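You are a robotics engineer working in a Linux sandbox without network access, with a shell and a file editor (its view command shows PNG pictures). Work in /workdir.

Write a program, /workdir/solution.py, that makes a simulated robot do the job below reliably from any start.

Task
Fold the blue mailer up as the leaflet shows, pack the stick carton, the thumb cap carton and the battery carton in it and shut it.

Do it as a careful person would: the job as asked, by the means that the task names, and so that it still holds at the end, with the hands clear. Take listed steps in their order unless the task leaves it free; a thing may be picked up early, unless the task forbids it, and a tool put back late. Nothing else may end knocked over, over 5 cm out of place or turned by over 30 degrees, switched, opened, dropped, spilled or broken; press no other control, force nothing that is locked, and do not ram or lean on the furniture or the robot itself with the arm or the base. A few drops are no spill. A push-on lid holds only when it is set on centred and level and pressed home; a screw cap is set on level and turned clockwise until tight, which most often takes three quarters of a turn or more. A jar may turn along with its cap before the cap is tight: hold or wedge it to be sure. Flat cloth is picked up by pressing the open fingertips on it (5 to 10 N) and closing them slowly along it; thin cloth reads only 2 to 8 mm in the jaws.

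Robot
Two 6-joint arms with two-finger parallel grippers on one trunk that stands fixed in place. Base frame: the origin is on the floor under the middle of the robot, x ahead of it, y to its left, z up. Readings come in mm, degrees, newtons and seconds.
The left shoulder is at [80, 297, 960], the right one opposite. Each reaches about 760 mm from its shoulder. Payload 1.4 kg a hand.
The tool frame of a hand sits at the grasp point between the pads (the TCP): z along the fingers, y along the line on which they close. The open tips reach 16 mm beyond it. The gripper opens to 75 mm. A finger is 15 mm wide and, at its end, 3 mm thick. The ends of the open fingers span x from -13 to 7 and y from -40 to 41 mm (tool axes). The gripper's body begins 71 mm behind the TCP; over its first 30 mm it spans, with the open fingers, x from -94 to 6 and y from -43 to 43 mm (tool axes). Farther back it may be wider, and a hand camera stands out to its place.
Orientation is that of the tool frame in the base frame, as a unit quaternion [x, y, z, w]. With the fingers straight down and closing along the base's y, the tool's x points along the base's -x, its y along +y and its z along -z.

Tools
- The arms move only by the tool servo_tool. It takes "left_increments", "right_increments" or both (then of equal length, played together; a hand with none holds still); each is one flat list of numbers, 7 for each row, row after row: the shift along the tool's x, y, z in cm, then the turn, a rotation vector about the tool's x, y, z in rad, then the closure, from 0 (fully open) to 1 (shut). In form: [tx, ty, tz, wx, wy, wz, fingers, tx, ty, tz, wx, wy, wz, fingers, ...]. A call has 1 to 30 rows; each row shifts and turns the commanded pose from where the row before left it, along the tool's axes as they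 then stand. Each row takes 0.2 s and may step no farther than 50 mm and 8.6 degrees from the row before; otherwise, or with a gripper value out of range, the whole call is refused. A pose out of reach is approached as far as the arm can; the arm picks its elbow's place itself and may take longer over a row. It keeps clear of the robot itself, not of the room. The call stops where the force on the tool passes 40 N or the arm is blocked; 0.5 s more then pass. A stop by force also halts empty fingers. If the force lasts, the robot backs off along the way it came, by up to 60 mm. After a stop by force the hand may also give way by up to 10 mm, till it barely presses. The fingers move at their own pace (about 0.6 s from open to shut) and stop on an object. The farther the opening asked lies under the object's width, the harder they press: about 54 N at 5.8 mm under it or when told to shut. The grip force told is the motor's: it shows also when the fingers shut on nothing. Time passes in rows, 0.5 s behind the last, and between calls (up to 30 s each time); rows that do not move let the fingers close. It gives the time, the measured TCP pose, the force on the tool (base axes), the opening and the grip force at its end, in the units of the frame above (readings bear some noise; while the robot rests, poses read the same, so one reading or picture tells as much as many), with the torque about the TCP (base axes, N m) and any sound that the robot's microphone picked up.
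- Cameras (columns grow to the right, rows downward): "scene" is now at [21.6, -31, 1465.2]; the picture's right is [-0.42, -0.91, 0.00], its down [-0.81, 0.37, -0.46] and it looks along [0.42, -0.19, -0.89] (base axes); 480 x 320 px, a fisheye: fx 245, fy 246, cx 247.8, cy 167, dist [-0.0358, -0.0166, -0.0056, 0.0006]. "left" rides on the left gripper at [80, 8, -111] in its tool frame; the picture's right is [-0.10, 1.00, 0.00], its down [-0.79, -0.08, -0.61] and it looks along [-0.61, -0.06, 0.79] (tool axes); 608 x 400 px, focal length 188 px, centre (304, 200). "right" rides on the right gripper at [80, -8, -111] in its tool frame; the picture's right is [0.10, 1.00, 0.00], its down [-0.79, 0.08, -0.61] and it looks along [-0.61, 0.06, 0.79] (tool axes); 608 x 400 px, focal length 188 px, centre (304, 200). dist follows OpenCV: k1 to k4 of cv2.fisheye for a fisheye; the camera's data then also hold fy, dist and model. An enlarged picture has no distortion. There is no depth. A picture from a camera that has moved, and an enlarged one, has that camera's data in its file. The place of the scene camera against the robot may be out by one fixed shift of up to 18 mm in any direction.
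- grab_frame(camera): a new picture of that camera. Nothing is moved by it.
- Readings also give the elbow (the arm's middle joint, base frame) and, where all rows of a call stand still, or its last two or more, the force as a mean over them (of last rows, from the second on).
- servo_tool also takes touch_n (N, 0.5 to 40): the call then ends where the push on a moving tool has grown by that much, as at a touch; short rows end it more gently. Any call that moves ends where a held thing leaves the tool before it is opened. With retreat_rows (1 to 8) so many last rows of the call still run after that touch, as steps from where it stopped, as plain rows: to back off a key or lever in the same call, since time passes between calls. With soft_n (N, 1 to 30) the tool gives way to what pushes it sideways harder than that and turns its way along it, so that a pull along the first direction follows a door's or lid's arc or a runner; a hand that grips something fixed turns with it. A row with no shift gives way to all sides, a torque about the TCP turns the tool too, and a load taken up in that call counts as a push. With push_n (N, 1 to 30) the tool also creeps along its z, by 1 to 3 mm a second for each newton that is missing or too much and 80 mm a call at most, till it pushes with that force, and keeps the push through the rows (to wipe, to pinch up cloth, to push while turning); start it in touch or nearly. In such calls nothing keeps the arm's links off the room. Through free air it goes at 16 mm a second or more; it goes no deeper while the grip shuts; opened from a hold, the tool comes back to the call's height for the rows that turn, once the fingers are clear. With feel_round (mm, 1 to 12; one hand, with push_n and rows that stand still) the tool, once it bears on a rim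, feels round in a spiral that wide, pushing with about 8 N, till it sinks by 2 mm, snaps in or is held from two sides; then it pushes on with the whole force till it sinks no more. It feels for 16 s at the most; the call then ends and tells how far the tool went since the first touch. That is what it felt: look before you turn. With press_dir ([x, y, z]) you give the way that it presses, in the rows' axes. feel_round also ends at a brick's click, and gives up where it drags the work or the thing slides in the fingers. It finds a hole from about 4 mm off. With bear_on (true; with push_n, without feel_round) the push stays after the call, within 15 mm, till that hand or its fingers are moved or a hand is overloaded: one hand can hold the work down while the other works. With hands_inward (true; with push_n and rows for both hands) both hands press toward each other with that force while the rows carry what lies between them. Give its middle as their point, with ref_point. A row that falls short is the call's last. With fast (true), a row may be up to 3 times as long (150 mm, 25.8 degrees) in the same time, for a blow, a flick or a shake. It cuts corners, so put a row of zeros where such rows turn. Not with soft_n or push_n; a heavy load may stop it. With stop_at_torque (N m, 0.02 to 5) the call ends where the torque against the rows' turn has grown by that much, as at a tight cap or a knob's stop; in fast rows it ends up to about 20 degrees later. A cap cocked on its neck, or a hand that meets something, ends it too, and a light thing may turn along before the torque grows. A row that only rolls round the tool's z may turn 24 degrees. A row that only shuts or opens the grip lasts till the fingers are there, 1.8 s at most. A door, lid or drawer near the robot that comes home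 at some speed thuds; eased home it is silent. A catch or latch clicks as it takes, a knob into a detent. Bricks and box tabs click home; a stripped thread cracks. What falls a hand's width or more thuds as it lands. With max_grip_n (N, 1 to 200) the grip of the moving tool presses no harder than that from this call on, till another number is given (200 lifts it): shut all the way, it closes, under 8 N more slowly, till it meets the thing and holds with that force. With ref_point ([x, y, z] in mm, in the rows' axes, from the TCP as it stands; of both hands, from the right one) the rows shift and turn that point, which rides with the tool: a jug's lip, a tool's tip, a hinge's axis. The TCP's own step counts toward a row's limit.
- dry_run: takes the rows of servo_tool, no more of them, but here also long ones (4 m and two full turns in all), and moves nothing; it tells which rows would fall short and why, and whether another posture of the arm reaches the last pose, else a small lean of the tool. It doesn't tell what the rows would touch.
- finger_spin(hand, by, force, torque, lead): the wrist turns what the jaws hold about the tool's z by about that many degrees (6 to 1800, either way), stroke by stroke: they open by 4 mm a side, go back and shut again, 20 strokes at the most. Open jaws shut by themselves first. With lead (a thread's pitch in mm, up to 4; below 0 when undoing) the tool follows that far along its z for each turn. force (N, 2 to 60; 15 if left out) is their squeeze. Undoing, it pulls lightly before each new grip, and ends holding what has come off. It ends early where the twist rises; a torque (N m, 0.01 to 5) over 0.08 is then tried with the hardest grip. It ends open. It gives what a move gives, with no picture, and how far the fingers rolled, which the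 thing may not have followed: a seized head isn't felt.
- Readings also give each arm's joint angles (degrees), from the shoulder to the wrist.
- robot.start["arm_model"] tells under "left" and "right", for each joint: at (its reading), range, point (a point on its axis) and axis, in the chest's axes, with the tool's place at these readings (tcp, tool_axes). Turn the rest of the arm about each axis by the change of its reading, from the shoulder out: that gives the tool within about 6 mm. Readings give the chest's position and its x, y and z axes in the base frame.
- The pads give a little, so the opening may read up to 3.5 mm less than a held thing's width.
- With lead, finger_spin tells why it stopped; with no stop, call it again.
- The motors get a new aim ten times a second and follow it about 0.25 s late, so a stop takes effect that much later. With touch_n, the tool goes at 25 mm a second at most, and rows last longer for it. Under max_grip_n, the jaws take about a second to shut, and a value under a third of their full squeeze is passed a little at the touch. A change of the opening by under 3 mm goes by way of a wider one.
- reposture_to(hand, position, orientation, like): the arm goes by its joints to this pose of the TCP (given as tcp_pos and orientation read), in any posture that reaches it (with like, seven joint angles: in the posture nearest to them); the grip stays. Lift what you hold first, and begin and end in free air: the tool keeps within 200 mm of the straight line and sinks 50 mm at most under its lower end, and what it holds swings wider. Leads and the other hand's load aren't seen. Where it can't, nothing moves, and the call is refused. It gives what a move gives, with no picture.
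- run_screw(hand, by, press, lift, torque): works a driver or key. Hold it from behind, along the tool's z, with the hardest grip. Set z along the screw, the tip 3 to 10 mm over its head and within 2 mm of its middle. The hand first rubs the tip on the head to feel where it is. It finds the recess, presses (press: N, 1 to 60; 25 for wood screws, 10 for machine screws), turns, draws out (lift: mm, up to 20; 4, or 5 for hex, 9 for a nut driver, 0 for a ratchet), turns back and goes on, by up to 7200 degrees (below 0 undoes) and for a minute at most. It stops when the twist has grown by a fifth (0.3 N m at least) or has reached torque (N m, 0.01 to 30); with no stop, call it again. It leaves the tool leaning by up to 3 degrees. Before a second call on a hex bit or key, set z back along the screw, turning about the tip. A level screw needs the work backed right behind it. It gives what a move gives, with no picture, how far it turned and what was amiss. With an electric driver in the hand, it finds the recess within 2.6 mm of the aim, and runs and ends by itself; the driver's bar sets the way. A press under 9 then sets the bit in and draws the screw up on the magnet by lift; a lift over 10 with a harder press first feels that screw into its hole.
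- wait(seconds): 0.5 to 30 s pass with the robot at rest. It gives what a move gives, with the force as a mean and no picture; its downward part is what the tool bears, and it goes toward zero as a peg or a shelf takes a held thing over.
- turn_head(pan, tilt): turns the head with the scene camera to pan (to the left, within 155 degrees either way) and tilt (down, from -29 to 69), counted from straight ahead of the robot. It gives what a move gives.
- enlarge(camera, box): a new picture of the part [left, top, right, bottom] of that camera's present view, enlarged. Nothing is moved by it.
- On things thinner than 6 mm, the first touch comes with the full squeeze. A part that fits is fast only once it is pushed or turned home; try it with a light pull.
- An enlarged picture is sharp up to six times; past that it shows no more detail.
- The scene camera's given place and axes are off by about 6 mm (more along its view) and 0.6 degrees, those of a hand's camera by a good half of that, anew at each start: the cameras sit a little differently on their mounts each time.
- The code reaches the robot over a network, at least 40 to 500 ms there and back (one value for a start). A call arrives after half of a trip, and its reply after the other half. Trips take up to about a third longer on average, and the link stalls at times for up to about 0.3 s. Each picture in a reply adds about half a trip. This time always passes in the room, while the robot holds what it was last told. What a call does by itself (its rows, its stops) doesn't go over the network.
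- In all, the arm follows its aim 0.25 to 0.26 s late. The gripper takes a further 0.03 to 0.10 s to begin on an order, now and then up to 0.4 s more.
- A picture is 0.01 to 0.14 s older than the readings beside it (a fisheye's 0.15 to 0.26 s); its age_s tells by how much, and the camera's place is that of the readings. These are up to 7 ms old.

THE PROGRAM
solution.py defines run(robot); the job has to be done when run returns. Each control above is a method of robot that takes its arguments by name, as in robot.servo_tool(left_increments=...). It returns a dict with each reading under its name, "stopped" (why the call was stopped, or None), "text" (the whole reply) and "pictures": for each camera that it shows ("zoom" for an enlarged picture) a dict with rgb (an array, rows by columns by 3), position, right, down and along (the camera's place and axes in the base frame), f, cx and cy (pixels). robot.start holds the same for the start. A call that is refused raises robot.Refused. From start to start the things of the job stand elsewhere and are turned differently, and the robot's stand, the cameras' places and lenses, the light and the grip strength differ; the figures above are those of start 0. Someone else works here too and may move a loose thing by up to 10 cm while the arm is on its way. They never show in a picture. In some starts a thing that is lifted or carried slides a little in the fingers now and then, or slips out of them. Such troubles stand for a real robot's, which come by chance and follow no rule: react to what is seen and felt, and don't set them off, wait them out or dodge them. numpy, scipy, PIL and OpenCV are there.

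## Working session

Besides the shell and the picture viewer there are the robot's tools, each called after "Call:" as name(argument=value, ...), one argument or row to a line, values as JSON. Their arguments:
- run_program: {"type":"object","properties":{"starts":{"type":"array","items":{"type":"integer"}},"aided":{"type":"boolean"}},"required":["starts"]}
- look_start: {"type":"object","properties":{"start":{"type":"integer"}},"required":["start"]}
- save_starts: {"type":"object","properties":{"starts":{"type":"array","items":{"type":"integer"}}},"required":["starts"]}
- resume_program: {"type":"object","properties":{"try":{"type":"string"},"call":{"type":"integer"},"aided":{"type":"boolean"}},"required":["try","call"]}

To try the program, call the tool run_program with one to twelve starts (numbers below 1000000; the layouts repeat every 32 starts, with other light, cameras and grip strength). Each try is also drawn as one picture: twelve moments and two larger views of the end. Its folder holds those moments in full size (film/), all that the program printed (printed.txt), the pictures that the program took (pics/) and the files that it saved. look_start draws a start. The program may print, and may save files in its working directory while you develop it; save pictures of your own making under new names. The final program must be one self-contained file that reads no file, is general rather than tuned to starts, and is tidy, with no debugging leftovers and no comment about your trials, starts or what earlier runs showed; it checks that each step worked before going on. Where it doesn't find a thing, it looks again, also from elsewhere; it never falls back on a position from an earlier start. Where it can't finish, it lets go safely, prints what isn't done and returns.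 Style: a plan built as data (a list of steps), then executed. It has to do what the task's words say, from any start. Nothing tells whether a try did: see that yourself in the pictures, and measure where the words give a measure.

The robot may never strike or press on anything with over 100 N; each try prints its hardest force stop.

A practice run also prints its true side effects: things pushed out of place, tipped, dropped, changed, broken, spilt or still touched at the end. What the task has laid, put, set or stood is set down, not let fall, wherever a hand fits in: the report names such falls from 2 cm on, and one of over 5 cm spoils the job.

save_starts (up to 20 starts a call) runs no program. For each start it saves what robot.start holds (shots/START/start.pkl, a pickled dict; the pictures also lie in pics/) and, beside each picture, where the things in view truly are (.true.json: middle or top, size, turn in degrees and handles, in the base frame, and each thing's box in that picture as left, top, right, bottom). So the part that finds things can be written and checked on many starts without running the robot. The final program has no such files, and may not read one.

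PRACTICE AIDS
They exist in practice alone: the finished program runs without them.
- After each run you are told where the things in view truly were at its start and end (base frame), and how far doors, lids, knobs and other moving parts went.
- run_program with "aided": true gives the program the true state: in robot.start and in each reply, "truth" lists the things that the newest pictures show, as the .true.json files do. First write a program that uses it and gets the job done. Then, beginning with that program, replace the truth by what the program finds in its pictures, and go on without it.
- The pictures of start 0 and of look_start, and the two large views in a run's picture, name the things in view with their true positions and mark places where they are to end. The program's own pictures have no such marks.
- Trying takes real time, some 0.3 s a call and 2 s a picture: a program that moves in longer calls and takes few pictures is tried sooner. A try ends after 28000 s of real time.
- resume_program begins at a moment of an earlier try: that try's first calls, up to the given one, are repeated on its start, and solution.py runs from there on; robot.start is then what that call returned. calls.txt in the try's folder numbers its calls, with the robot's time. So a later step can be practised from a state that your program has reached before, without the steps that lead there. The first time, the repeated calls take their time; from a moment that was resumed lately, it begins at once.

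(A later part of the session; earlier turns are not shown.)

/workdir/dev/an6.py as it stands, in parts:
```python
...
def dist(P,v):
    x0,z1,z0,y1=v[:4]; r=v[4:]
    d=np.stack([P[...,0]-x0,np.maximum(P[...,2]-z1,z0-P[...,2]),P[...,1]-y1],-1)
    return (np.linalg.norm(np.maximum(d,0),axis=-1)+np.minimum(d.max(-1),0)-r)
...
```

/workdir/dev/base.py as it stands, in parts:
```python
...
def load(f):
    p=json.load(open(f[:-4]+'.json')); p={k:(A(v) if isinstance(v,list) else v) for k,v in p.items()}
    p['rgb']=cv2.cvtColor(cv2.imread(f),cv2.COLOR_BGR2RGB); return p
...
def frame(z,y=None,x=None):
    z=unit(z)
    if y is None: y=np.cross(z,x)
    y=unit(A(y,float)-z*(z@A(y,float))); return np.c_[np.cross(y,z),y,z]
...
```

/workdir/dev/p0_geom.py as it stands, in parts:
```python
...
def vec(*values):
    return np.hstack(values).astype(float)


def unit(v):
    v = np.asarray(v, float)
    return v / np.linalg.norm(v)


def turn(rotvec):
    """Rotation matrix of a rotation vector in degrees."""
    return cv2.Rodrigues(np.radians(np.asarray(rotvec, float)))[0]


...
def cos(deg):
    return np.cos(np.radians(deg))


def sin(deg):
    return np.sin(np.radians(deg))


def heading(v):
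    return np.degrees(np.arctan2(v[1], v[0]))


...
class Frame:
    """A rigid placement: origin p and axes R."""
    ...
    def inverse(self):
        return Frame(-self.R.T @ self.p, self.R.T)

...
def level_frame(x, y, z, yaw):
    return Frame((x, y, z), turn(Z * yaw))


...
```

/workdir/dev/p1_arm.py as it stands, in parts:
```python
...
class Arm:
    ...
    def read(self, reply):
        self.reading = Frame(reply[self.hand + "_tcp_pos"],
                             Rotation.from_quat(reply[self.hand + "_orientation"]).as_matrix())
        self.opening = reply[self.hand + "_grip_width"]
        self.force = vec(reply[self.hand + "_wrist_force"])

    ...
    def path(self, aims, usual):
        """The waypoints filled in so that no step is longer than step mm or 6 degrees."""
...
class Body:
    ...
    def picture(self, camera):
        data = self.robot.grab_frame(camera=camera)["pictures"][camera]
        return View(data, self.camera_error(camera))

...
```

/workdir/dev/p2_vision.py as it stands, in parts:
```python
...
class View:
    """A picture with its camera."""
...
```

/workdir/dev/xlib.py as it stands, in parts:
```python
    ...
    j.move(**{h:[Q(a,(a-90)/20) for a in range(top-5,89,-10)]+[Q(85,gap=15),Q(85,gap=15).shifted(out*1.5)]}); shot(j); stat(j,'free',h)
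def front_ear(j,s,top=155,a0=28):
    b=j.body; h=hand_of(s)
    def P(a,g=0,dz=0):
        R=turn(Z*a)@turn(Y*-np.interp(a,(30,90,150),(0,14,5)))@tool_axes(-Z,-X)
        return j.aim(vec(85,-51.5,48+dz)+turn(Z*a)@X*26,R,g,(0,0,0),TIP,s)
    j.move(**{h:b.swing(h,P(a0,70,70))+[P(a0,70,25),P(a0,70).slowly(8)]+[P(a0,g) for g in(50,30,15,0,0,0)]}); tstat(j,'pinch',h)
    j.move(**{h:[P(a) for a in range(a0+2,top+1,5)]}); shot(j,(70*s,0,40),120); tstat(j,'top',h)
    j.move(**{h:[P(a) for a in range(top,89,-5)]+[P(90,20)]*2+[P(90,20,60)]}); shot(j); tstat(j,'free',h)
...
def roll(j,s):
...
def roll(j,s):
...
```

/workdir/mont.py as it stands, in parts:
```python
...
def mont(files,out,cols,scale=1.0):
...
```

View /workdir/m.png

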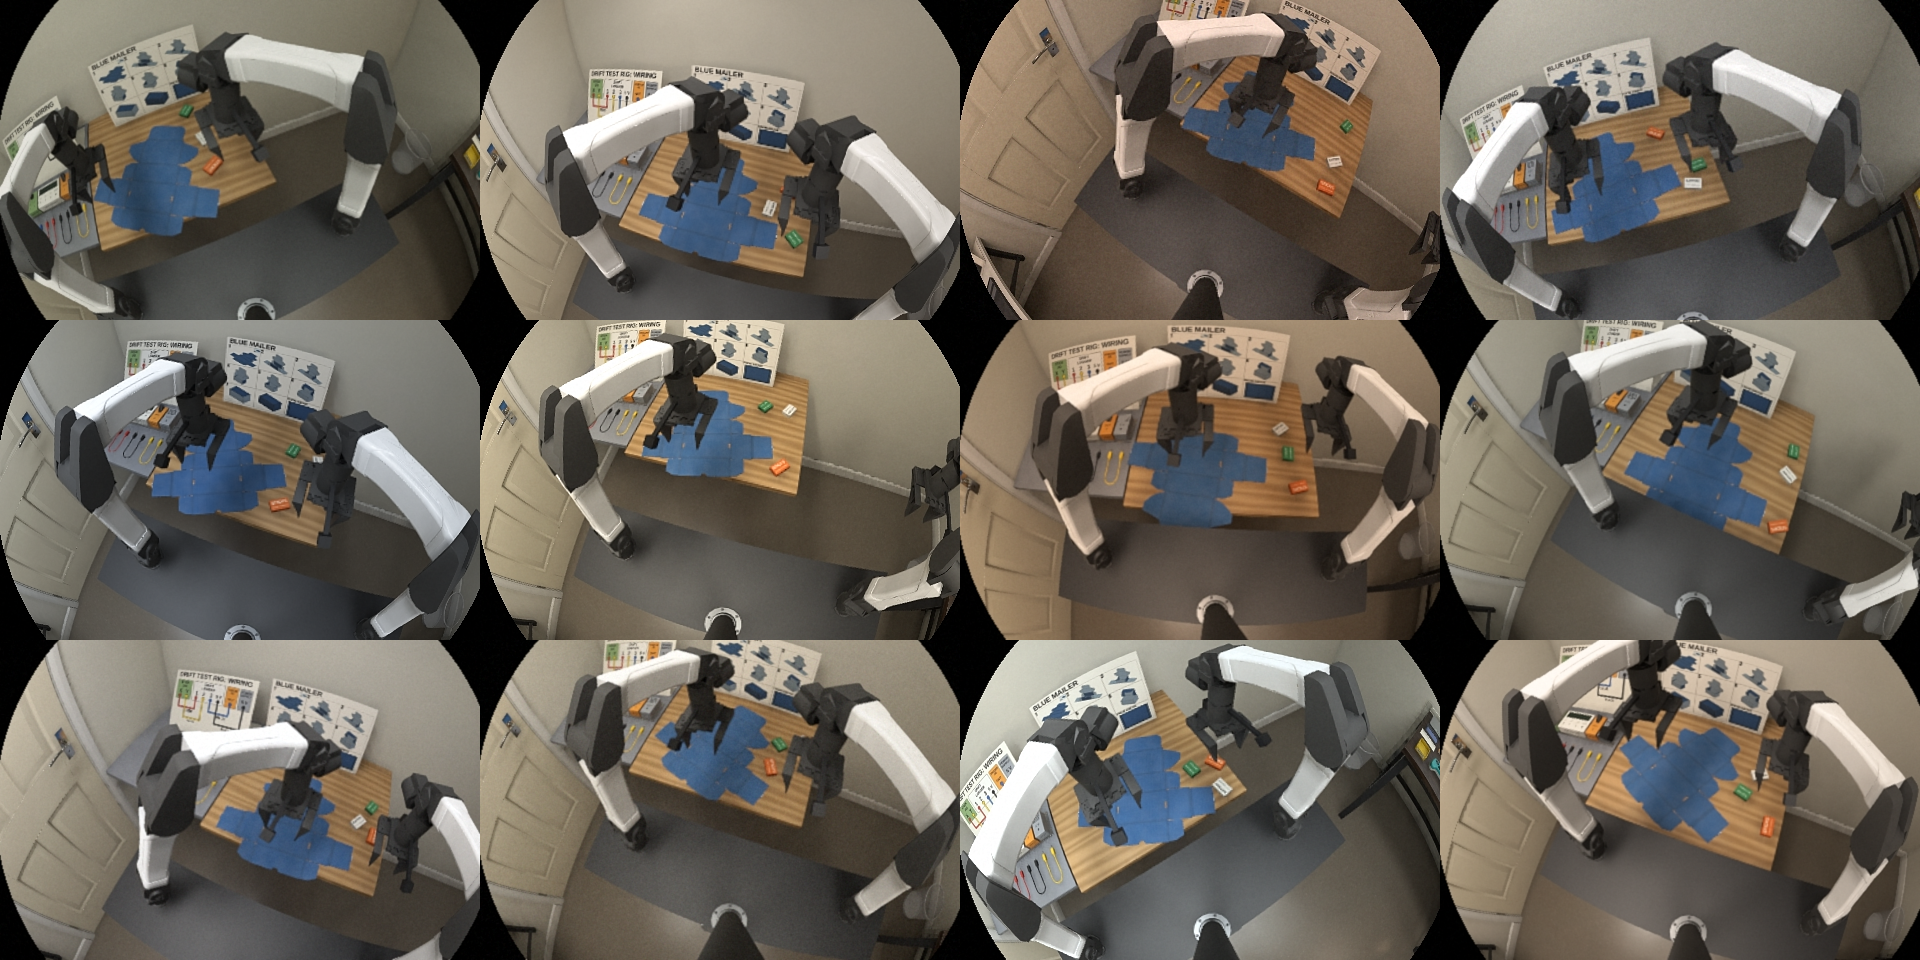

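```bash
cd /workdir; mkdir -p old && cp -r dev old/dev_explore
mkdir -p src; cp dev/p0_geom.py dev/p1_arm.py src/
python3 - <<'E'
import pickle,json,glob,sys
exec(''.join(open(f).read() for f in sorted(glob.glob('dev/p[0-2]*'))))
np.set_printoptions(precision=2,suppress=True,linewidth=200)
for n in range(32):
    st=pickle.load(open(f'shots/{n}/start.pkl','rb'))
    v=View(st['pictures']['scene'],Frame())
    T=json.load(open(f'shots/{n}/pics/000_scene.true.json'))['things']
    im=v.rgb.reshape(-1,3).astype(float); b=v.blue.ravel()
    s=f'{n:2d} blue {np.median(im[b>.2],0)} {np.median(b[b>.2]):.2f}'
    for t in T:
        if 'carton' in t['name'] and 'box' in t:
            l,tp,r,bt=t['box']; p=v.rgb[max(tp,0):bt,max(l,0):r].astype(float)
            h,w=p.shape[:2]
            if h>4 and w>4: s+=f" {t['name'][0]} {np.median(p[h//4:-(h//4),w//4:-(w//4)].reshape(-1,3),0)}"
    print(s)
E
```

```text
 0 blue [ 55.  82. 112.] 0.29 s [182. 105.  61.] t [ 68.  104.5  69.5] b [173.  172.5 159.5]
 1 blue [ 63.  90. 123.] 0.28 t [ 79.  121.5  81. ] b [187. 180. 167.]
 2 blue [58. 75. 98.] 0.22 s [193.   94.5  49. ] t [73. 99. 60.] b [199.  175.  155.5]
 3 blue [ 58.  86. 108.] 0.25 t [ 64.5 102.5  62.5] b [189.  185.5 159. ]
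 4 blue [ 68.  98. 131.] 0.28 s [226. 130.  75.] t [ 88.  136.5  91. ] b [227. 222. 205.]
 5 blue [ 58.  85. 120.] 0.30 s [178.  101.   63.5] t [ 71.  111.   79.5] b [202. 200. 194.]
 6 blue [ 59.  83. 113.] 0.27 s [201. 116.  70.] t [ 77.  112.5  78.5]
 7 blue [ 61.  85. 110.] 0.25 s [218.5 121.   66. ] t [47. 45. 39.] b [211. 199. 179.]
 8 blue [ 60.  85. 124.] 0.31 s [178.5  96.   59. ] t [ 78. 125.  90.] b [212.  204.  201.5]
 9 blue [ 67. 100. 140.] 0.31 s [222. 136.  81.] t [ 92.  147.5 105.5] b [213. 212. 207.]
10 blue [ 51.  79. 116.] 0.33 s [179.5 103.5  64. ] t [ 61. 103.  73.] b [166.5 169.5 167.5]
11 blue [ 50.  74. 101.] 0.29 s [156.5  89.5  52.5] b [171.  171.  160.5]
12 blue [51. 76. 99.] 0.28 s [178. 104.  60.] b [171.  169.  150.5]
13 blue [ 61.  86. 114.] 0.27 s [216. 119.  68.] t [ 86.5 128.   83.5] b [203. 190. 173.]
14 blue [ 69.  98. 124.] 0.25 s [226. 132.  74.] t [108.  157.  101.5] b [205. 197. 171.]
15 blue [ 63.  91. 123.] 0.28 s [213. 124.  73.] t [ 86.5 132.5  87.5] b [196.5 193.  174.5]
16 blue [ 75. 105. 141.] 0.26 s [200.5 109.5  63. ] t [ 76.5 118.5  75.5] b [221.5 208.5 190. ]
17 blue [ 58.  85. 120.] 0.30 s [193.5 111.5  67.5] t [ 71.5 110.5  75. ] b [193.5 188.5 182. ]
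18 blue [ 74. 105. 137.] 0.26 s [242. 140.  77.] t [ 93. 137.  87.] b [230. 219. 197.]
19 blue [ 61.  80. 102.] 0.21 s [182.  90.  49.] t [ 73. 102.  63.] b [163. 141. 118.]
20 blue [52. 73. 99.] 0.26 s [174.   91.   51.5] t [ 78.  117.   79.5] b [154. 143. 129.]
21 blue [ 56.  81. 111.] 0.29 s [200.5 117.5  72.5] t [ 75.5 121.   82. ] b [192.  188.5 175.5]
22 blue [ 55.  82. 112.] 0.29 s [153.5  85.   47.5] t [ 64. 104.  71.] b [174.  171.5 159.5]
23 blue [ 67. 102. 144.] 0.32 t [ 84. 129.  89.] b [190.  192.5 186.5]
24 blue [ 60.  87. 123.] 0.30 s [175.   93.5  54. ] t [ 79. 112.  75.] b [191. 185. 176.]
25 blue [ 61.  86. 116.] 0.27 s [193. 105.  59.] t [ 91. 135.  94.]
26 blue [ 65.  90. 115.] 0.24 s [222.  123.5  68. ] t [68.  69.5 58. ] b [216.  203.  177.5]
27 blue [ 61.  87. 117.] 0.27 s [192. 108.  62.] t [ 79. 118.  78.]
28 blue [ 71. 106. 150.] 0.32 s [191.5 111.5  68.5] t [ 79.5 125.   85.5] b [198. 202. 193.]
29 blue [ 58.  86. 117.] 0.29 s [165.  92.  51.] t [ 62.5 101.5  65. ] b [180. 180. 165.]
30 blue [ 68. 101. 138.] 0.30 s [230. 136.  81.] t [ 82.5 136.   91.5] b [78. 79. 76.]
31 blue [ 64.  87. 115.] 0.25 s [219.5 122.   70. ] t [ 91.5 132.5  86.5] b [75.  65.5 59. ]
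```

```bash
cd /workdir; cat > src/p2_vision.py <<'E'
# ------------------------------------------------------ the mailer's shape

BOARD = 3.0
MIRROR = np.diag([-1.0, 1, 1])
SIDES = {"right": 1, "left": -1}


def hinge(point, axis, angle):
    return Frame(point, turn(axis * angle)) @ Frame(-vec(point))


class Panel:
    """One piece of the blank between creases. The mailer's axes: x to the right, y toward the lid, z up."""

    def __init__(self, parent, outline):
        """The outline runs from one end of the crease round to the other, with the card on its left."""
        self.parent, self.outline = parent, np.array(outline, np.float32)
        self.pivot = vec(outline[0], BOARD / 2)
        self.axis = unit(vec(outline[-1], BOARD / 2) - self.pivot) * -1
        self.low = self.outline.min(0) - 2
        self.mask = np.zeros(np.int32(self.outline.max(0) - self.low + 4)[::-1], np.uint8)
        cv2.fillPoly(self.mask, [np.int32(np.round(self.outline - self.low))], 1)

    def covers(self, points):
        cells = np.clip(np.round(points[..., :2] - self.low), 0, np.array(self.mask.shape[::-1]) - 1).astype(int)
        return self.mask[cells[..., 1], cells[..., 0]] > 0

    def find_cut_edges(self, others):
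        """Points along the edges that join no other panel, each with its outward direction and its length."""
        found = []
        for a, b in zip(self.outline, np.roll(self.outline, -1, 0)):
            length = np.linalg.norm(b - a)
            count, out = int(np.ceil(length / 4)), vec((b - a)[1], (a - b)[0], 0) / length
            for point in (vec(a + (b - a) * (i + 0.5) / count, BOARD / 2) for i in range(count)):
                if not any(other.covers(point + 0.9 * out) for other in others):
                    found.append(vec(point, out * length / count))
        self.edge, self.out = np.split(np.reshape(found, (-1, 6)), 2, axis=1)


def mailer_panels():
    def mirrored(half):
        return [(-x, y) for x, y in half[::-1]]

    ear = [(85, 54.5), (128, 54.5), (132, 58), (132, 104), (107, 118.5), (85, 120)]
    front = [(0.1, -111.5), (7.4, -114.6), (10.5, -122.3), (85, -122.3), (85, -51.5)]
    tuck = [(72, 221.9)] + [(50 + 22 * cos(a), 263.7 + 22 * sin(a)) for a in np.linspace(0, 90, 5)]
    shapes = {"base": (None, [(88.2, -51.5), (88.2, 51.5), (-88.2, 51.5), (-88.2, -51.5)]),
              "front": ("base", mirrored(front) + front),
              "back": ("base", [(85, 51.5), (85, 122.3), (-85, 122.3), (-85, 51.5)]),
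              "lid": ("back", [(76.7, 122.3), (76.7, 221.9), (-76.7, 221.9), (-76.7, 122.3)]),
              "tuck": ("lid", tuck + mirrored(tuck))}
    sided = {"front ear": ("front", [(x, -y) for x, y in ear[::-1]]), "back ear": ("back", ear),
             "wall": ("base", [(88.2, -53), (159.3, -53), (159.3, 53), (88.2, 53)]),
             "top": ("wall", [(159.3, -48.5), (166.1, -48.3), (166.1, 48.3), (159.3, 48.5)]),
             "inner": ("top", [(166.1, -48.3), (235, -45.5), (235, 45.5), (166.1, 48.3)]),
             "wing": ("lid", [(76.7, 124.5), (88, 125.5), (100, 130), (112, 137.5), (125, 149.5), (138.5, 166),
                              (138.5, 192.5), (76.7, 214)])}
    for hand, side in SIDES.items():
        for name, (parent, outline) in sided.items():
            shapes[f"{hand} {name}"] = (f"{hand} {parent}" if parent in sided else parent,
                                        outline if side > 0 else mirrored(outline))
    panels = {name: Panel(*shape) for name, shape in shapes.items()}
    for panel in panels.values():
        panel.find_cut_edges([other for other in panels.values() if other is not panel])
    return panels


PANELS = mailer_panels()


def panel_frames(box, angles):
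    """Where each panel lies, as a placement of the flat blank."""
    frames = {}
    for name, panel in PANELS.items():
        frames[name] = frames[panel.parent] @ hinge(panel.pivot, panel.axis, angles[name]) if panel.parent else box
    return frames


# ------------------------------------------------------------------ vision

CARD_COLOUR = vec(60, 87, 118)


class View:
    """A picture with its camera, its colours balanced so that the mailer's card has its usual blue."""

    def __init__(self, data, error, gain):
        self.f, self.scale = data["f"], vec(data["f"], data.get("fy", data["f"]))
        self.centre = vec(data["cx"], data["cy"])
        self.dist = data["dist"] if data.get("model") == "fisheye" else None
        axes = Rotation.from_matrix(np.column_stack([data["right"], data["down"], data["along"]])).as_matrix()
        self.frame = error @ Frame(data["position"], axes)
        self.rgb = cv2.GaussianBlur((data["rgb"] * gain).astype(np.float32), (0, 0), 0.7)
        self.blue = self.contrast(2, 0)

    def contrast(self, first, second):
        a, b = self.rgb[..., first], self.rgb[..., second]
        return (a - b) / (a + b + 25)

    def project(self, points):
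        c = (np.asarray(points, float) - self.frame.p) @ self.frame.R
        if self.dist is None:
            gain = 1 / np.maximum(c[..., 2:], 1e-3)
        else:
            r = np.linalg.norm(c[..., :2], axis=-1, keepdims=True) + 1e-9
            angle = np.arctan2(r, c[..., 2:])
            gain = angle * np.polyval([*self.dist[::-1], 1], angle ** 2) / r
        return self.centre + self.scale * gain * c[..., :2]

    def sample(self, image, points):
        pixels = np.atleast_3d(self.project(points).T).T
        grid = (np.clip(pixels, -1e4, 1e4) - 0.5).astype(np.float32)
        return cv2.remap(image, grid[..., 0], grid[..., 1], cv2.INTER_LINEAR).reshape(points.shape[:-1] + image.shape[2:])

    def fill(self, canvas, points):
        cv2.fillPoly(canvas, [np.int32((np.clip(self.project(points), -1e4, 1e4) - 0.5) * 16)], 1, shift=4)

    def card_gain(self):
        """The colour gains that would give the blue card in this picture its usual colour."""
        card = self.rgb[self.blue > 0.15]
        return CARD_COLOUR / np.median(card, 0) if len(card) > 300 else np.ones(3)

    def robot(self):
        """The wide grey patches of the picture."""
        grey = np.uint8((np.abs(self.blue) < 0.11) & (np.abs(self.contrast(1, 0)) < 0.11))
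        return cv2.dilate(cv2.morphologyEx(grey, cv2.MORPH_OPEN, np.ones((7, 7))), np.ones((5, 5))) > 0

    def card(self):
        """From 1 on blue card to -1 off it, and 0 where the robot hides the view."""
        blue = np.minimum(self.blue - 0.13, 2 * self.contrast(2, 1) - 0.05)
        return np.clip(blue / 0.1, -1, 1) * ~self.robot()


def climb(score, start, steps, rounds=4):
    """The best values near start, found by steps along each in turn that are halved from round to round."""
    best, top, steps = vec(start), score(vec(start)), np.diag(vec(steps))
    for _ in range(rounds):
        for _ in range(8):
            before = top
            for step in steps:
                for trial in (best + step, best - step):
                    value = score(trial)
                    if value > top:
                        best, top = trial, value
                        break
            if top == before:
                break
        steps = steps / 2
    return best, top


def draw_mailer(view, frames, shape):
    """The blue faces that the camera sees, as a mask; and the cut edges that it sees, with their areas in pixels."""
    canvas, points, areas, owners = np.zeros(shape, np.float32), [], [], []
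    eyes = {name: frame.inverse()(view.frame.p) for name, frame in frames.items()}
    for name, panel in PANELS.items():
        height = np.full((len(panel.outline), 1), BOARD * (eyes[name][2] > 0))
        view.fill(canvas, frames[name](np.hstack([panel.outline, height])))
        sight = eyes[name] - panel.edge
        points.append(frames[name](panel.edge))
        areas.append(BOARD * view.f ** 2 * (sight * panel.out).sum(1) / np.linalg.norm(sight, axis=1) ** 3)
        owners += [name] * len(sight)
    points, areas, owners = np.vstack(points), np.concatenate(areas), np.array(owners)
    points, areas, owners = points[areas > 0], areas[areas > 0], owners[areas > 0]
    for name, panel in PANELS.items():
        local = frames[name].inverse()(points)
        share = (BOARD / 2 - local[:, 2]) / (eyes[name][2] - local[:, 2] + 1e-9)
        crossing = local + share[:, None] * (eyes[name] - local)
        areas = areas * ~((share > 0.002) & (share < 1) & panel.covers(crossing) & (owners != name))
    return canvas, points, areas


def mailer_match(view, card, box, angles):
    """How many more blue pixels than others the mailer's faces cover, were it so placed and folded."""
    canvas, points, areas = draw_mailer(view, panel_frames(box, angles), card.shape)
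    return float(np.vdot(canvas, card) - areas @ (view.sample(canvas, points) * view.sample(card, points)))


def fit_mailer(view, box, angles, doubts):
    """Fit the mailer's place and the angles named in doubts (each with its range) to a picture."""
    card, names = view.card().astype(np.float32), list(doubts)

    def state(values):
        return box @ level_frame(*values[:2], 0, values[2]), {**angles, **dict(zip(names, values[3:]))}

    def score(values):
        return mailer_match(view, card, *state(values)) - 0.5 * np.abs(values - expected).sum()

    expected = vec(0, 0, 0, [angles[name] for name in names])
    best = expected
    for steps in (vec(8, 8, 3, [8] * len(names)), vec(2, 2, 0.8, [3] * len(names))):
        best, _ = climb(score, best, steps, 2)
        for i, name in enumerate(names):
            best = max([best] + [vec(best[:3 + i], angle, best[4 + i:]) for angle in np.arange(*doubts[name], 3)],
                       key=score)
    box, angles = state(climb(score, best, vec(1, 1, 0.4, [1.5] * len(names)), 2)[0])
    canvas = draw_mailer(view, panel_frames(box, angles), card.shape)[0]
    wrong = cv2.morphologyEx(np.uint8(card * (1 - 2 * canvas) > 0.5), cv2.MORPH_OPEN, np.ones((6, 6)))
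    return box, angles, wrong.sum() * (np.linalg.norm(box.p - view.frame.p) / view.f) ** 2


def find_edges(view, points, normals, reach):
    """For each model point: its pixel, the outward direction, how far off blue meets wood, and if it does."""
    pixels = view.project(points)
    along = view.project(points + 0.5 * np.cross(Z, normals)) - pixels
    out = along[:, ::-1] * (1, -1) / (np.linalg.norm(along, axis=1, keepdims=True) + 1e-9)
    out *= np.sign(((view.project(points + 0.5 * normals) - pixels) * out).sum(1, keepdims=True))
    steps = np.arange(-reach - 3, reach + 3.01, 0.5)
    grid = (np.clip(pixels[:, None] + out[:, None] * steps[:, None], -1e4, 1e4) - 0.5).astype(np.float32)
    blue = cv2.remap(view.blue, grid[..., 0], grid[..., 1], cv2.INTER_LINEAR)
    drop = (blue[:, 4:-8] - blue[:, 8:-4]) * (blue[:, :-12] > 0.12) * (blue[:, 12:] < -0.05)
    drop *= 1 - 0.5 * (steps[6:-6] / reach) ** 2
    best = np.clip(drop.argmax(1), 1, drop.shape[1] - 2)
    before, peak, after = (drop[np.arange(len(best)), best + i] for i in (-1, 0, 1))
    fine = 0.25 * (before - after) / np.minimum(before - 2 * peak + after, -1e-3) * (before > 0) * (after > 0)
    ahead = (points - view.frame.p) @ view.frame.R[:, 2] > 20
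    return pixels, out, steps[6:-6][best] + np.clip(fine, -0.5, 0.5), (peak > 0.1) & ahead


def fit_flat(view, blank, reaches=(45, 45, 30, 20, 12, 8, 5, 4, 3, 3)):
    """Lay the flat blank's outline on a picture: its frame, the fit's information and the edge points met."""
    points = np.vstack([panel.edge for panel in PANELS.values()])
    normals = np.vstack([panel.out for panel in PANELS.values()])
    normals /= np.linalg.norm(normals, axis=1, keepdims=True)
    free = ~np.any([panel.covers(points + 4 * normals) for panel in PANELS.values()], axis=0)
    points, normals = points[free] + Z * BOARD / 2, normals[free]
    for reach in reaches:
        placed = blank(points)
        pixels, out, miss, found = find_edges(view, placed, normals @ blank.R.T, reach)
        if found.sum() < 20:
            return blank, np.zeros((6, 6)), 0
        moves = [axis for axis in np.eye(3)] + [np.cross(axis, placed - blank.p) / 100 for axis in np.eye(3)]
        J = np.column_stack([((view.project(placed + 0.1 * m) - pixels) * out).sum(1) * 10 for m in moves])
        change = np.zeros(6)
        for _ in range(6):
            weight = found / (1 + ((miss - J @ change) / max(0.5, reach / 6)) ** 2)
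            information = (J.T * weight) @ J
            change = np.linalg.solve(information + np.eye(6) * 0.003 * reach, (J.T * weight) @ miss)
        blank = Frame(blank.p + change[:3], turn(np.degrees(change[3:] / 100)) @ blank.R)
    return blank, information, int((found & (np.abs(miss - J @ change) < 1)).sum())


E
cat > /tmp/t1.py <<'E'
import json,glob,sys,time,re as _re
exec(open('/workdir/src/p0_geom.py').read()+open('/workdir/src/p2_vision.py').read())
np.set_printoptions(precision=1,suppress=True,linewidth=200)
def load(f):
    d=json.load(open(f.replace('.png','.json'))); d['rgb']=cv2.imread(f)[...,::-1]
    v=View(d,Frame(),np.ones(3)); return View(d,Frame(),v.card_gain()),d
for n,p in PANELS.items(): print(n,p.pivot,p.axis,len(p.edge))
A=lambda **k:{**{n:0. for n in PANELS},**{a.replace('_',' '):v for a,v in k.items()}}
walls=dict(front=90,back=90,**{f'{h}_{n}':90 for h in SIDES for n in('front_ear','back_ear','wall','top','inner')})
P66=sorted(glob.glob('/workdir/runs/066_start11/pics/*zoom*.png')); P76=sorted(glob.glob('/workdir/runs/076_start11/pics/*zoom*.png'))
tests=[(P66[3],(395,22,-89),A(front=90,back=63,right_back_ear=84,right_front_ear=-14,left_front_ear=-12),{'back':(30,100),'right back ear':(-20,130),'right front ear':(-30,130),'lid':(-10,10)}),
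(P66[5],(395,22,-90),A(front=90,back=63,right_back_ear=84,right_front_ear=96,left_front_ear=-12),{'back':(30,100),'right back ear':(-20,130),'right front ear':(-30,130),'lid':(-10,10)}),
(P66[6],(395,22,-90),A(front=90,back=64,right_back_ear=84,right_front_ear=50,left_front_ear=-12),{'back':(30,100),'front':(30,120),'left back ear':(-20,130),'left front ear':(-30,130)}),
(P76[0],(408,24,-90),A(**walls,tuck=73,left_wing=96,right_wing=95),{'tuck':(0,120),'lid':(-20,95),'left wing':(0,130),'right wing':(0,130)}),
(P76[2],(408,24,-90),A(**walls,tuck=73,left_wing=96,right_wing=95),{'tuck':(0,120),'lid':(-20,95),'left wing':(0,130),'right wing':(0,130)}),
(P76[-1],(411,25,-90),A(**walls,lid=91,tuck=88,left_wing=96,right_wing=95),{'tuck':(0,120),'lid':(-20,95),'left wing':(0,130),'right wing':(0,130)})]
ims=[]
for f,(x,y,w),a,d in tests:
    v,raw=load(f); t=time.time()
    a0={k:(val+12 if k in d else val) for k,val in a.items()}
    b,an,mis=fit_mailer(v,level_frame(x+6,y-7,740,w+3),a0,d)
    print(f[-25:],b.p-(x,y,740),round(heading(b.R[:,0])-w,1),{k:(a[k],round(an[k])) for k in d},round(mis),round(time.time()-t,1))
    c,p,ar=draw_mailer(v,panel_frames(b,an),v.blue.shape); im=raw['rgb'][...,::-1].copy()
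    im[cv2.morphologyEx(c,cv2.MORPH_GRADIENT,np.ones((2,2)))>0]=(0,255,255)
    for q in v.project(p[ar>0]): cv2.circle(im,tuple(np.int32(q)),1,(0,0,255),-1)
    ims+=[im,cv2.cvtColor(np.uint8(v.card()*127+128),cv2.COLOR_GRAY2BGR)]
sys.path.insert(0,'/workdir'); import mont; mont.mont(ims,'/workdir/m.png',4,1.0)
E
python3 /tmp/t1.py
```

```text
base [ 88.2 -51.5   1.5] [ 1. -0. -0.] 4
front [-85.  -51.5   1.5] [-1. -0. -0.] 51
back [85.  51.5  1.5] [ 1. -0. -0.] 6
lid [ 76.7 122.3   1.5] [ 1. -0. -0.] 6
tuck [ 72.  221.9   1.5] [ 1. -0. -0.] 71
right front ear [  85.  -120.     1.5] [-0. -1. -0.] 39
right back ear [85.  54.5  1.5] [-0. -1. -0.] 39
right wall [ 88.2 -53.    1.5] [-0. -1. -0.] 28
right top [159.3 -48.5   1.5] [-0. -1. -0.] 4
right inner [166.1 -48.3   1.5] [-0. -1. -0.] 59
right wing [ 76.7 124.5   1.5] [-0. -1. -0.] 46
left front ear [-85.  -54.5   1.5] [-0.  1. -0.] 39
left back ear [-85.  120.    1.5] [-0.  1. -0.] 39
left wall [-88.2  53.    1.5] [-0.  1. -0.] 28
left top [-159.3   48.5    1.5] [-0.  1. -0.] 4
left inner [-166.1   48.3    1.5] [-0.  1. -0.] 59
left wing [-76.7 214.    1.5] [-0.  1. -0.] 46
start11/pics/150_zoom.png [-4.9 -8.8  0. ] -0.4 {'back': (63, 63), 'right back ear': (84, 85), 'right front ear': (-14, -12), 'lid': (0.0, 0)} 349 1.0
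start11/pics/157_zoom.png [-4.  -7.5  0. ] 0.4 {'back': (63, 68), 'right back ear': (84, 82), 'right front ear': (96, 93), 'lid': (0.0, -7)} 213 1.0
start11/pics/160_zoom.png [ -4.3 -10.5   0. ] 0.8 {'back': (64, 63), 'front': (90, 91), 'left back ear': (0.0, 3), 'left front ear': (-12, -8)} 325 1.4
start11/pics/260_zoom.png [-5.  -6.6  0. ] 0.3 {'tuck': (73, 57), 'lid': (0.0, 0), 'left wing': (96, 98), 'right wing': (95, 99)} 1131 1.2
start11/pics/267_zoom.png [ -3.8 -10.5   0. ] 1.2 {'tuck': (73, 74), 'lid': (0.0, 0), 'left wing': (96, 96), 'right wing': (95, 98)} 988 1.2
start11/pics/288_zoom.png [ -4.9 -10.1   0. ] 1.0 {'tuck': (88, 21), 'lid': (91, 56), 'left wing': (96, 108), 'right wing': (95, 87)} 4267 1.2
```

View /workdir/m.png

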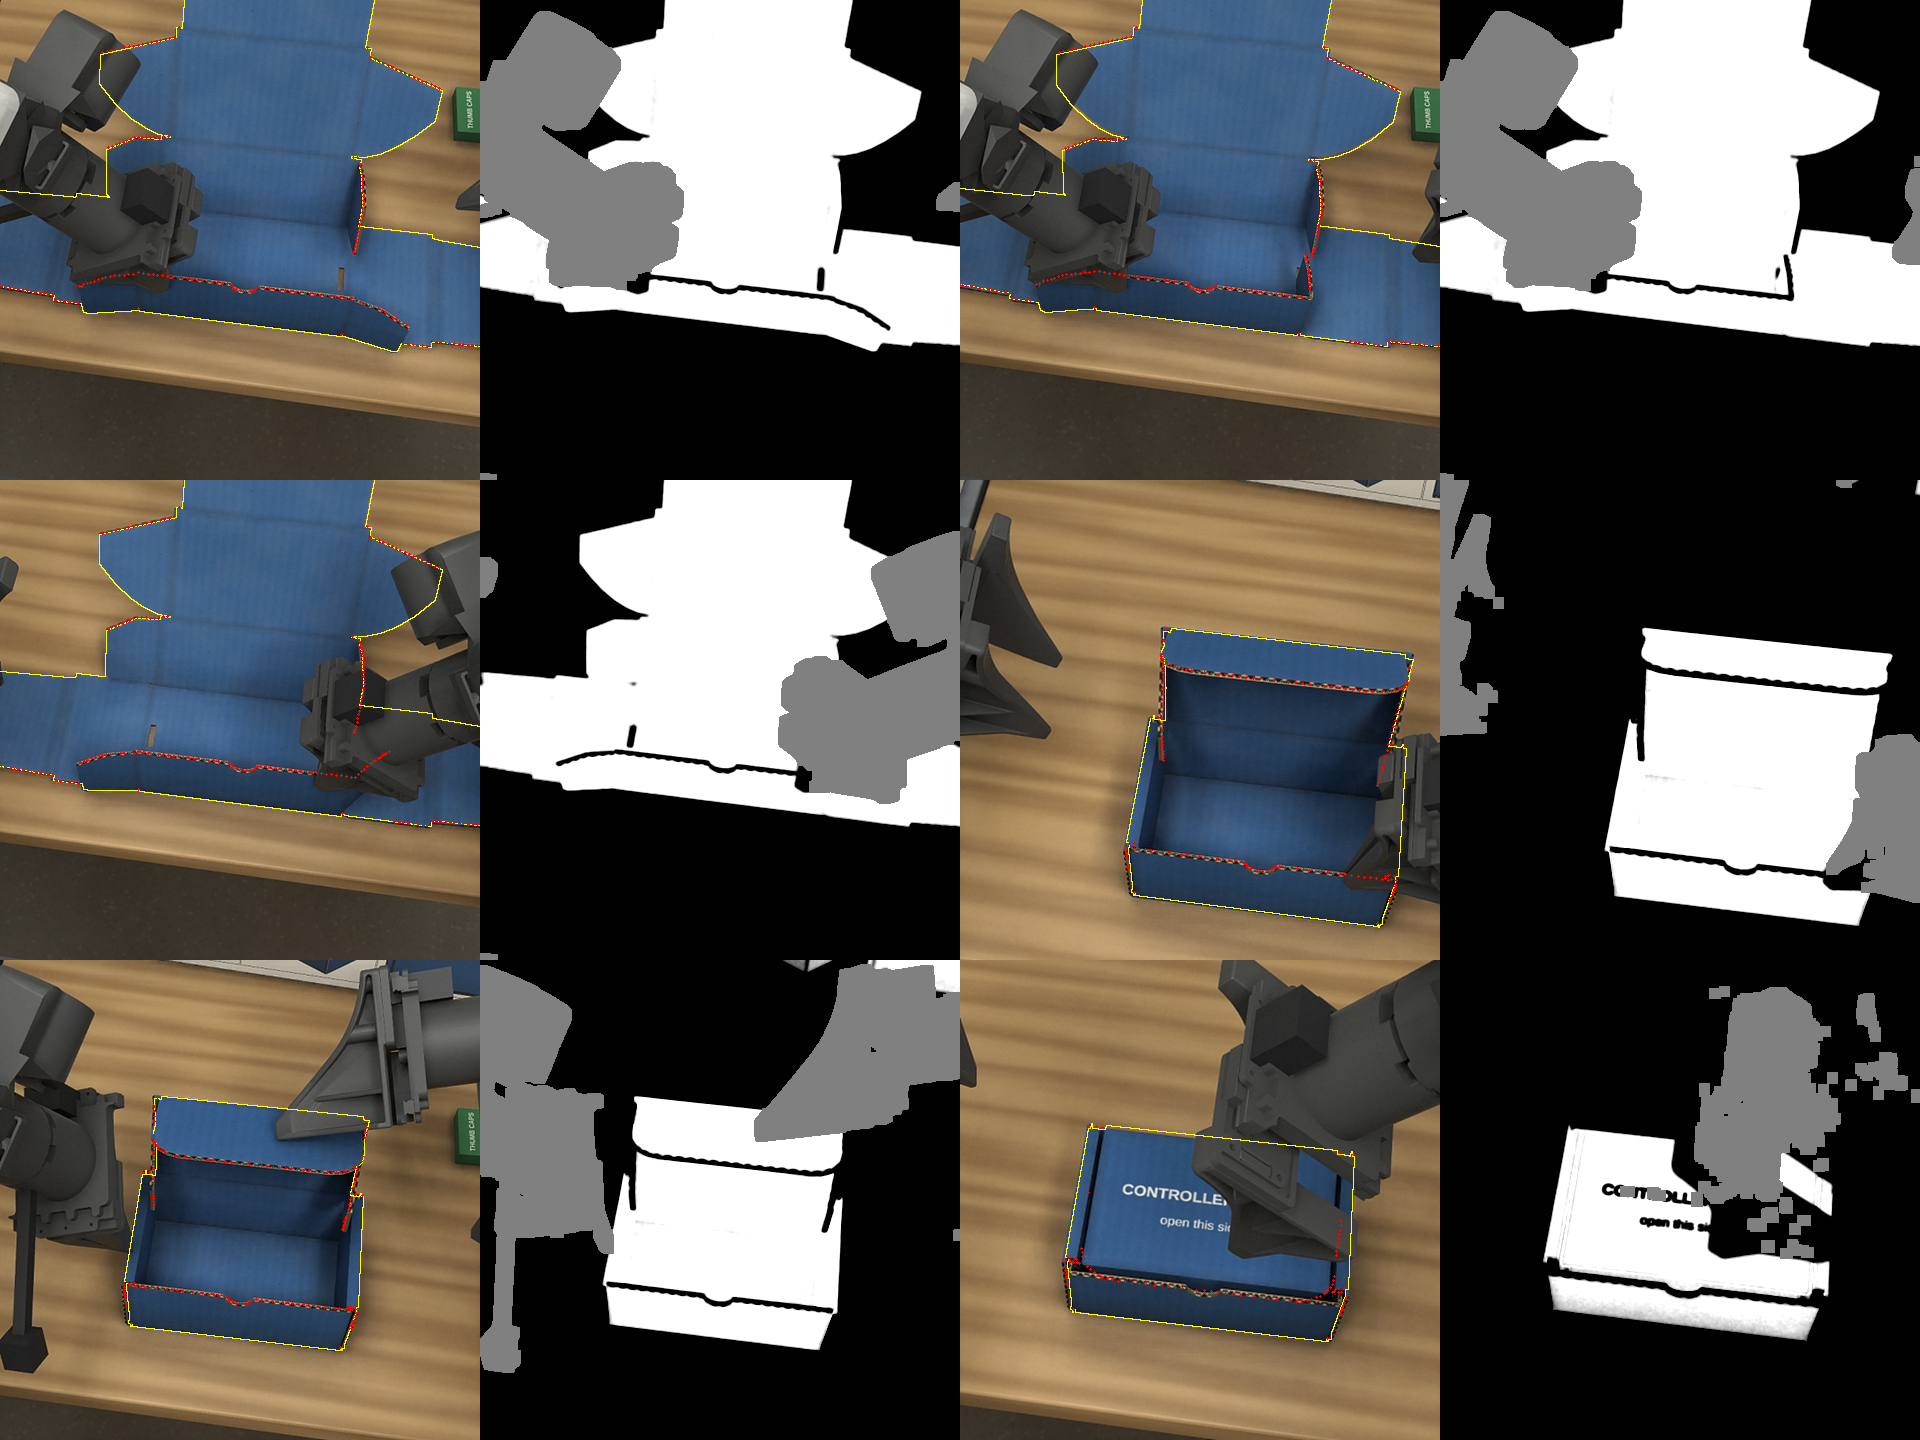

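```bash
cd /workdir; grep -n -A22 "^def lift" runs/032_start11/solution.py | tail -26; grep -n "lift(" runs/032_start11/solution.py | tail -3; for r in 033 036 040 041 042 043 044; do grep -l "lift(j" runs/${r}_start11/solution.py >/dev/null && (echo "== $r"; grep -E "^(down|near|shut|12|stroke|   choose)" runs/${r}_start11/printed.txt | head -8| cut -c1-170); done; cat runs/032_start11/calls.txt | sed -n 1,36p | cut -c1-100 | tail -8
```

```text
633:def lift(j,hand,hinge,az,L,strokes=(55,),N=11,P=7,gap=4,swings=range(-30,31,10),sides=(1,-1)):
634-    b=j.body; mv=lambda w,**k:j.move(**{hand:w},**k); d=lean(az,90); ax=np.cross(Z,d); arm=b.arms[hand]; G=min(75,L+gap+2)
635-    def A(a,side,swing,g=G,N=0,dz=0,w=G,off=0):
636-        R=turn(ax*a)@tool_axes(-Z,side*ax)@turn(Y*swing)
637-        inner=vec(-7*np.sign(swing)*min(1,abs(swing)/10),np.sign(R[:,1]@(turn(ax*a)@d))*w/2,16)
638-        return j.aim(vec(hinge,3+dz)+d*off,R,g,(0,0,-N),inner)
639-    side,swing=best(j,hand,lambda s,w:[A(a,s,w) for a in (0,max(strokes))],[(abs(s)*.3,sd,s) for sd in sides for s in swings],10)
640-    S=lambda a,*r,**k:A(a,side,swing,*r,**k)
641-    o=G-L-gap; a0=-np.degrees(3.5/G)
642-    mv(b.swing(hand,S(0,dz=70,off=o))+[S(0,dz=12,off=o),S(a0,N=2,off=o).slowly(),S(a0,N=6,off=o)]); tstat(j,'down',hand)
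643-    for i,stroke in enumerate(strokes):
644-        w=L-1 if i==0 else L*cos(25); a0=a0*(i==0)
645-        mv([S(a0,0,7,w=w)]*7,grip=P); tstat(j,'shut',hand); w=max(arm.opening,w-8)
646-        mv([S(a0,0,N,w=w)]+[S(a,0,N,w=w) for a in range(0,stroke+1,5)]); tstat(j,'stroke',hand)
647-        mv([S(stroke,G,6)]*2+[S(a,G,6) for a in range(stroke,-1,-5)]+[S(0,G,6)])
648-    mv([S(0,G,0),S(0,G,0,dz=70)],grip=200)
649-def park(j,hand): j.move(**{hand:j.body.swing(hand,park_aim(hand))},step=45)
650-def elastic(a): return np.radians(min(a,0.44*a+5.5))
651-def run(robot):
652-    j=begin(robot,Job); b=j.body
653-    if j.at_step=='cal':
654-        lift(j,'left',(-30,-51.5),90,71,(50,50))
655-        lift(j,'left',(85,81),180,47,(55,55)); shot(j); j.box=true_blank(SPY.truth); mark(j,'lifted')
633:def lift(j,hand,hinge,az,L,strokes=(55,),N=11,P=7,gap=4,swings=range(-30,31,10),sides=(1,-1)):
654:        lift(j,'left',(-30,-51.5),90,71,(50,50))
655:        lift(j,'left',(85,81),180,47,(55,55)); shot(j); j.box=true_blank(SPY.truth); mark(j,'lifted')
== 033
   choose (9.0, 1, -30) 10.0
down tcp[110.8  73.   16.5] d[ 0.2 -6.  -2.1] rot[-1.3 -0.2  0.1] F[-5.8 -3.2 14.2] w52.8 M(407,57,742) -82 t0 FW=31
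shut tcp[111.1  74.1  16.3] d[ 2.  -4.9 -2.5] rot[-1.2 -0.7  0.3] F[ 0.6  0.  13.8] w47.9 M(407,56,742) -82 t0 FW=31
stroke tcp[79.5 76.5 19.6] d[0. 0. 0.] rot[0. 0. 0.] F[-0.1 -0.9  0.2] w0.0 M(408,53,742) -83 t0 FW=31
shut tcp[108.3  79.5  17.8] d[ 2.   0.5 -2.5] rot[ 0.6 -0.2  0.1] F[-0.5 -0.1 10.6] w21.7 M(409,50,742) -83 t0 FW=31
stroke tcp[80.3 76.3 18.3] d[0. 0. 0.] rot[0. 0. 0.] F[0.2 0.8 0. ] w0.0 M(407,52,742) -83 t0 FW=31
== 036
   choose (0.0, -1, 0) 6.3
down tcp[107.1  85.1  15.9] d[ 3.1 -1.9 -1.3] rot[-0.2 -1.   0.5] F[ 0.4  0.5 14. ] w73.0 M(407,57,742) -82 t0 FW=31
near tcp[105.   82.8  16.7] d[ 1.  -1.2 -0.8] rot[ 0.2 -0.6  0.8] F[0.3 2.5 7.4] w65.7 M(406,57,742) -83 t0 FW=31
shut tcp[105.4  85.2  16.5] d[ 1.4  0.8 -1. ] rot[ 0.7 -0.6  0.5] F[-0.6  3.1 12.5] w60.0 M(404,57,742) -83 t0 FW=31
12 tcp[106.   71.2  20.7] d[ 2.  -6.3 -4.1] rot[-1.2 -0.8  0.3] F[ 1.   0.1 13.1] w38.4 M(406,57,742) -82 t0 FW=31
stroke tcp[109.4  40.4  12.6] d[  5.4 -15.2 -24.2] rot[-3.5 -2.4  1.2] F[-0.7  3.3  6.4] w0.0 M(406,54,742) -82 t0 FW=31
near tcp[109.3  81.4  18.4] d[ 5.3  0.8 -0.6] rot[ 0.7 -1.   0. ] F[2.  0.9 8.2] w58.9 M(406,55,742) -82 t0 FW=31
shut tcp[109.2  78.1  17.8] d[ 5.2 -3.  -1.2] rot[ 0.  -1.5  0.2] F[0.2 1.6 9.4] w37.2 M(407,54,742) -82 t0 FW=31
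== 040
down tcp[-38.1 -52.2  68.5] d[ 2.5 -0.7  4.4] rot[ 0.  -0.4 -0.6] F[-1.7 -0.1 10.2] w2.7 M(407,57,741) -82 t0 FW=90 LOW=1 ROW=1
== 041
down tcp[-41.4 -57.4  57.2] d[-5.2 -5.9 -7.2] rot[-0.9  1.1  0.3] F[-1.5 -1.   1.2] w0.0 M(407,57,742) -82 t0 FW=13
== 042
down tcp[-34.2 -46.   69.9] d[3.  5.5 3.7] rot[ 1.6 -1.2 -0. ] F[-1.9 -0.2  5.5] w2.7 M(395,55,746) -89 t2 BW=36 FW=87 LOW=2 RFE=-1 ROW=3
== 043
down tcp[-33.1 -46.   71.2] d[4.1 5.5 5. ] rot[ 1.5 -1.3 -0.1] F[-1.9 -1.4  6.8] w2.7 M(395,54,746) -89 t2 BW=37 FW=87 LOW=2 RFE=-1 RLW=1 ROW=3
== 044
down tcp[-35.5 -49.6  64.6] d[ 1.7  1.9 -1.6] rot[ 0.6 -0.4 -0. ] F[-0.5 -1.6  2.3] w2.7 M(385,60,742) -92 t0 BW=38 FW=89 RLW=1 ROW=1
29 65.8 s grab_frame
30 69.2 s servo_tool
31 69.4 s grab_frame
32 73.9 s servo_tool
33 75.4 s turn_head
34 75.5 s grab_frame
35 82.2 s servo_tool
36 83.1 s servo_tool
```

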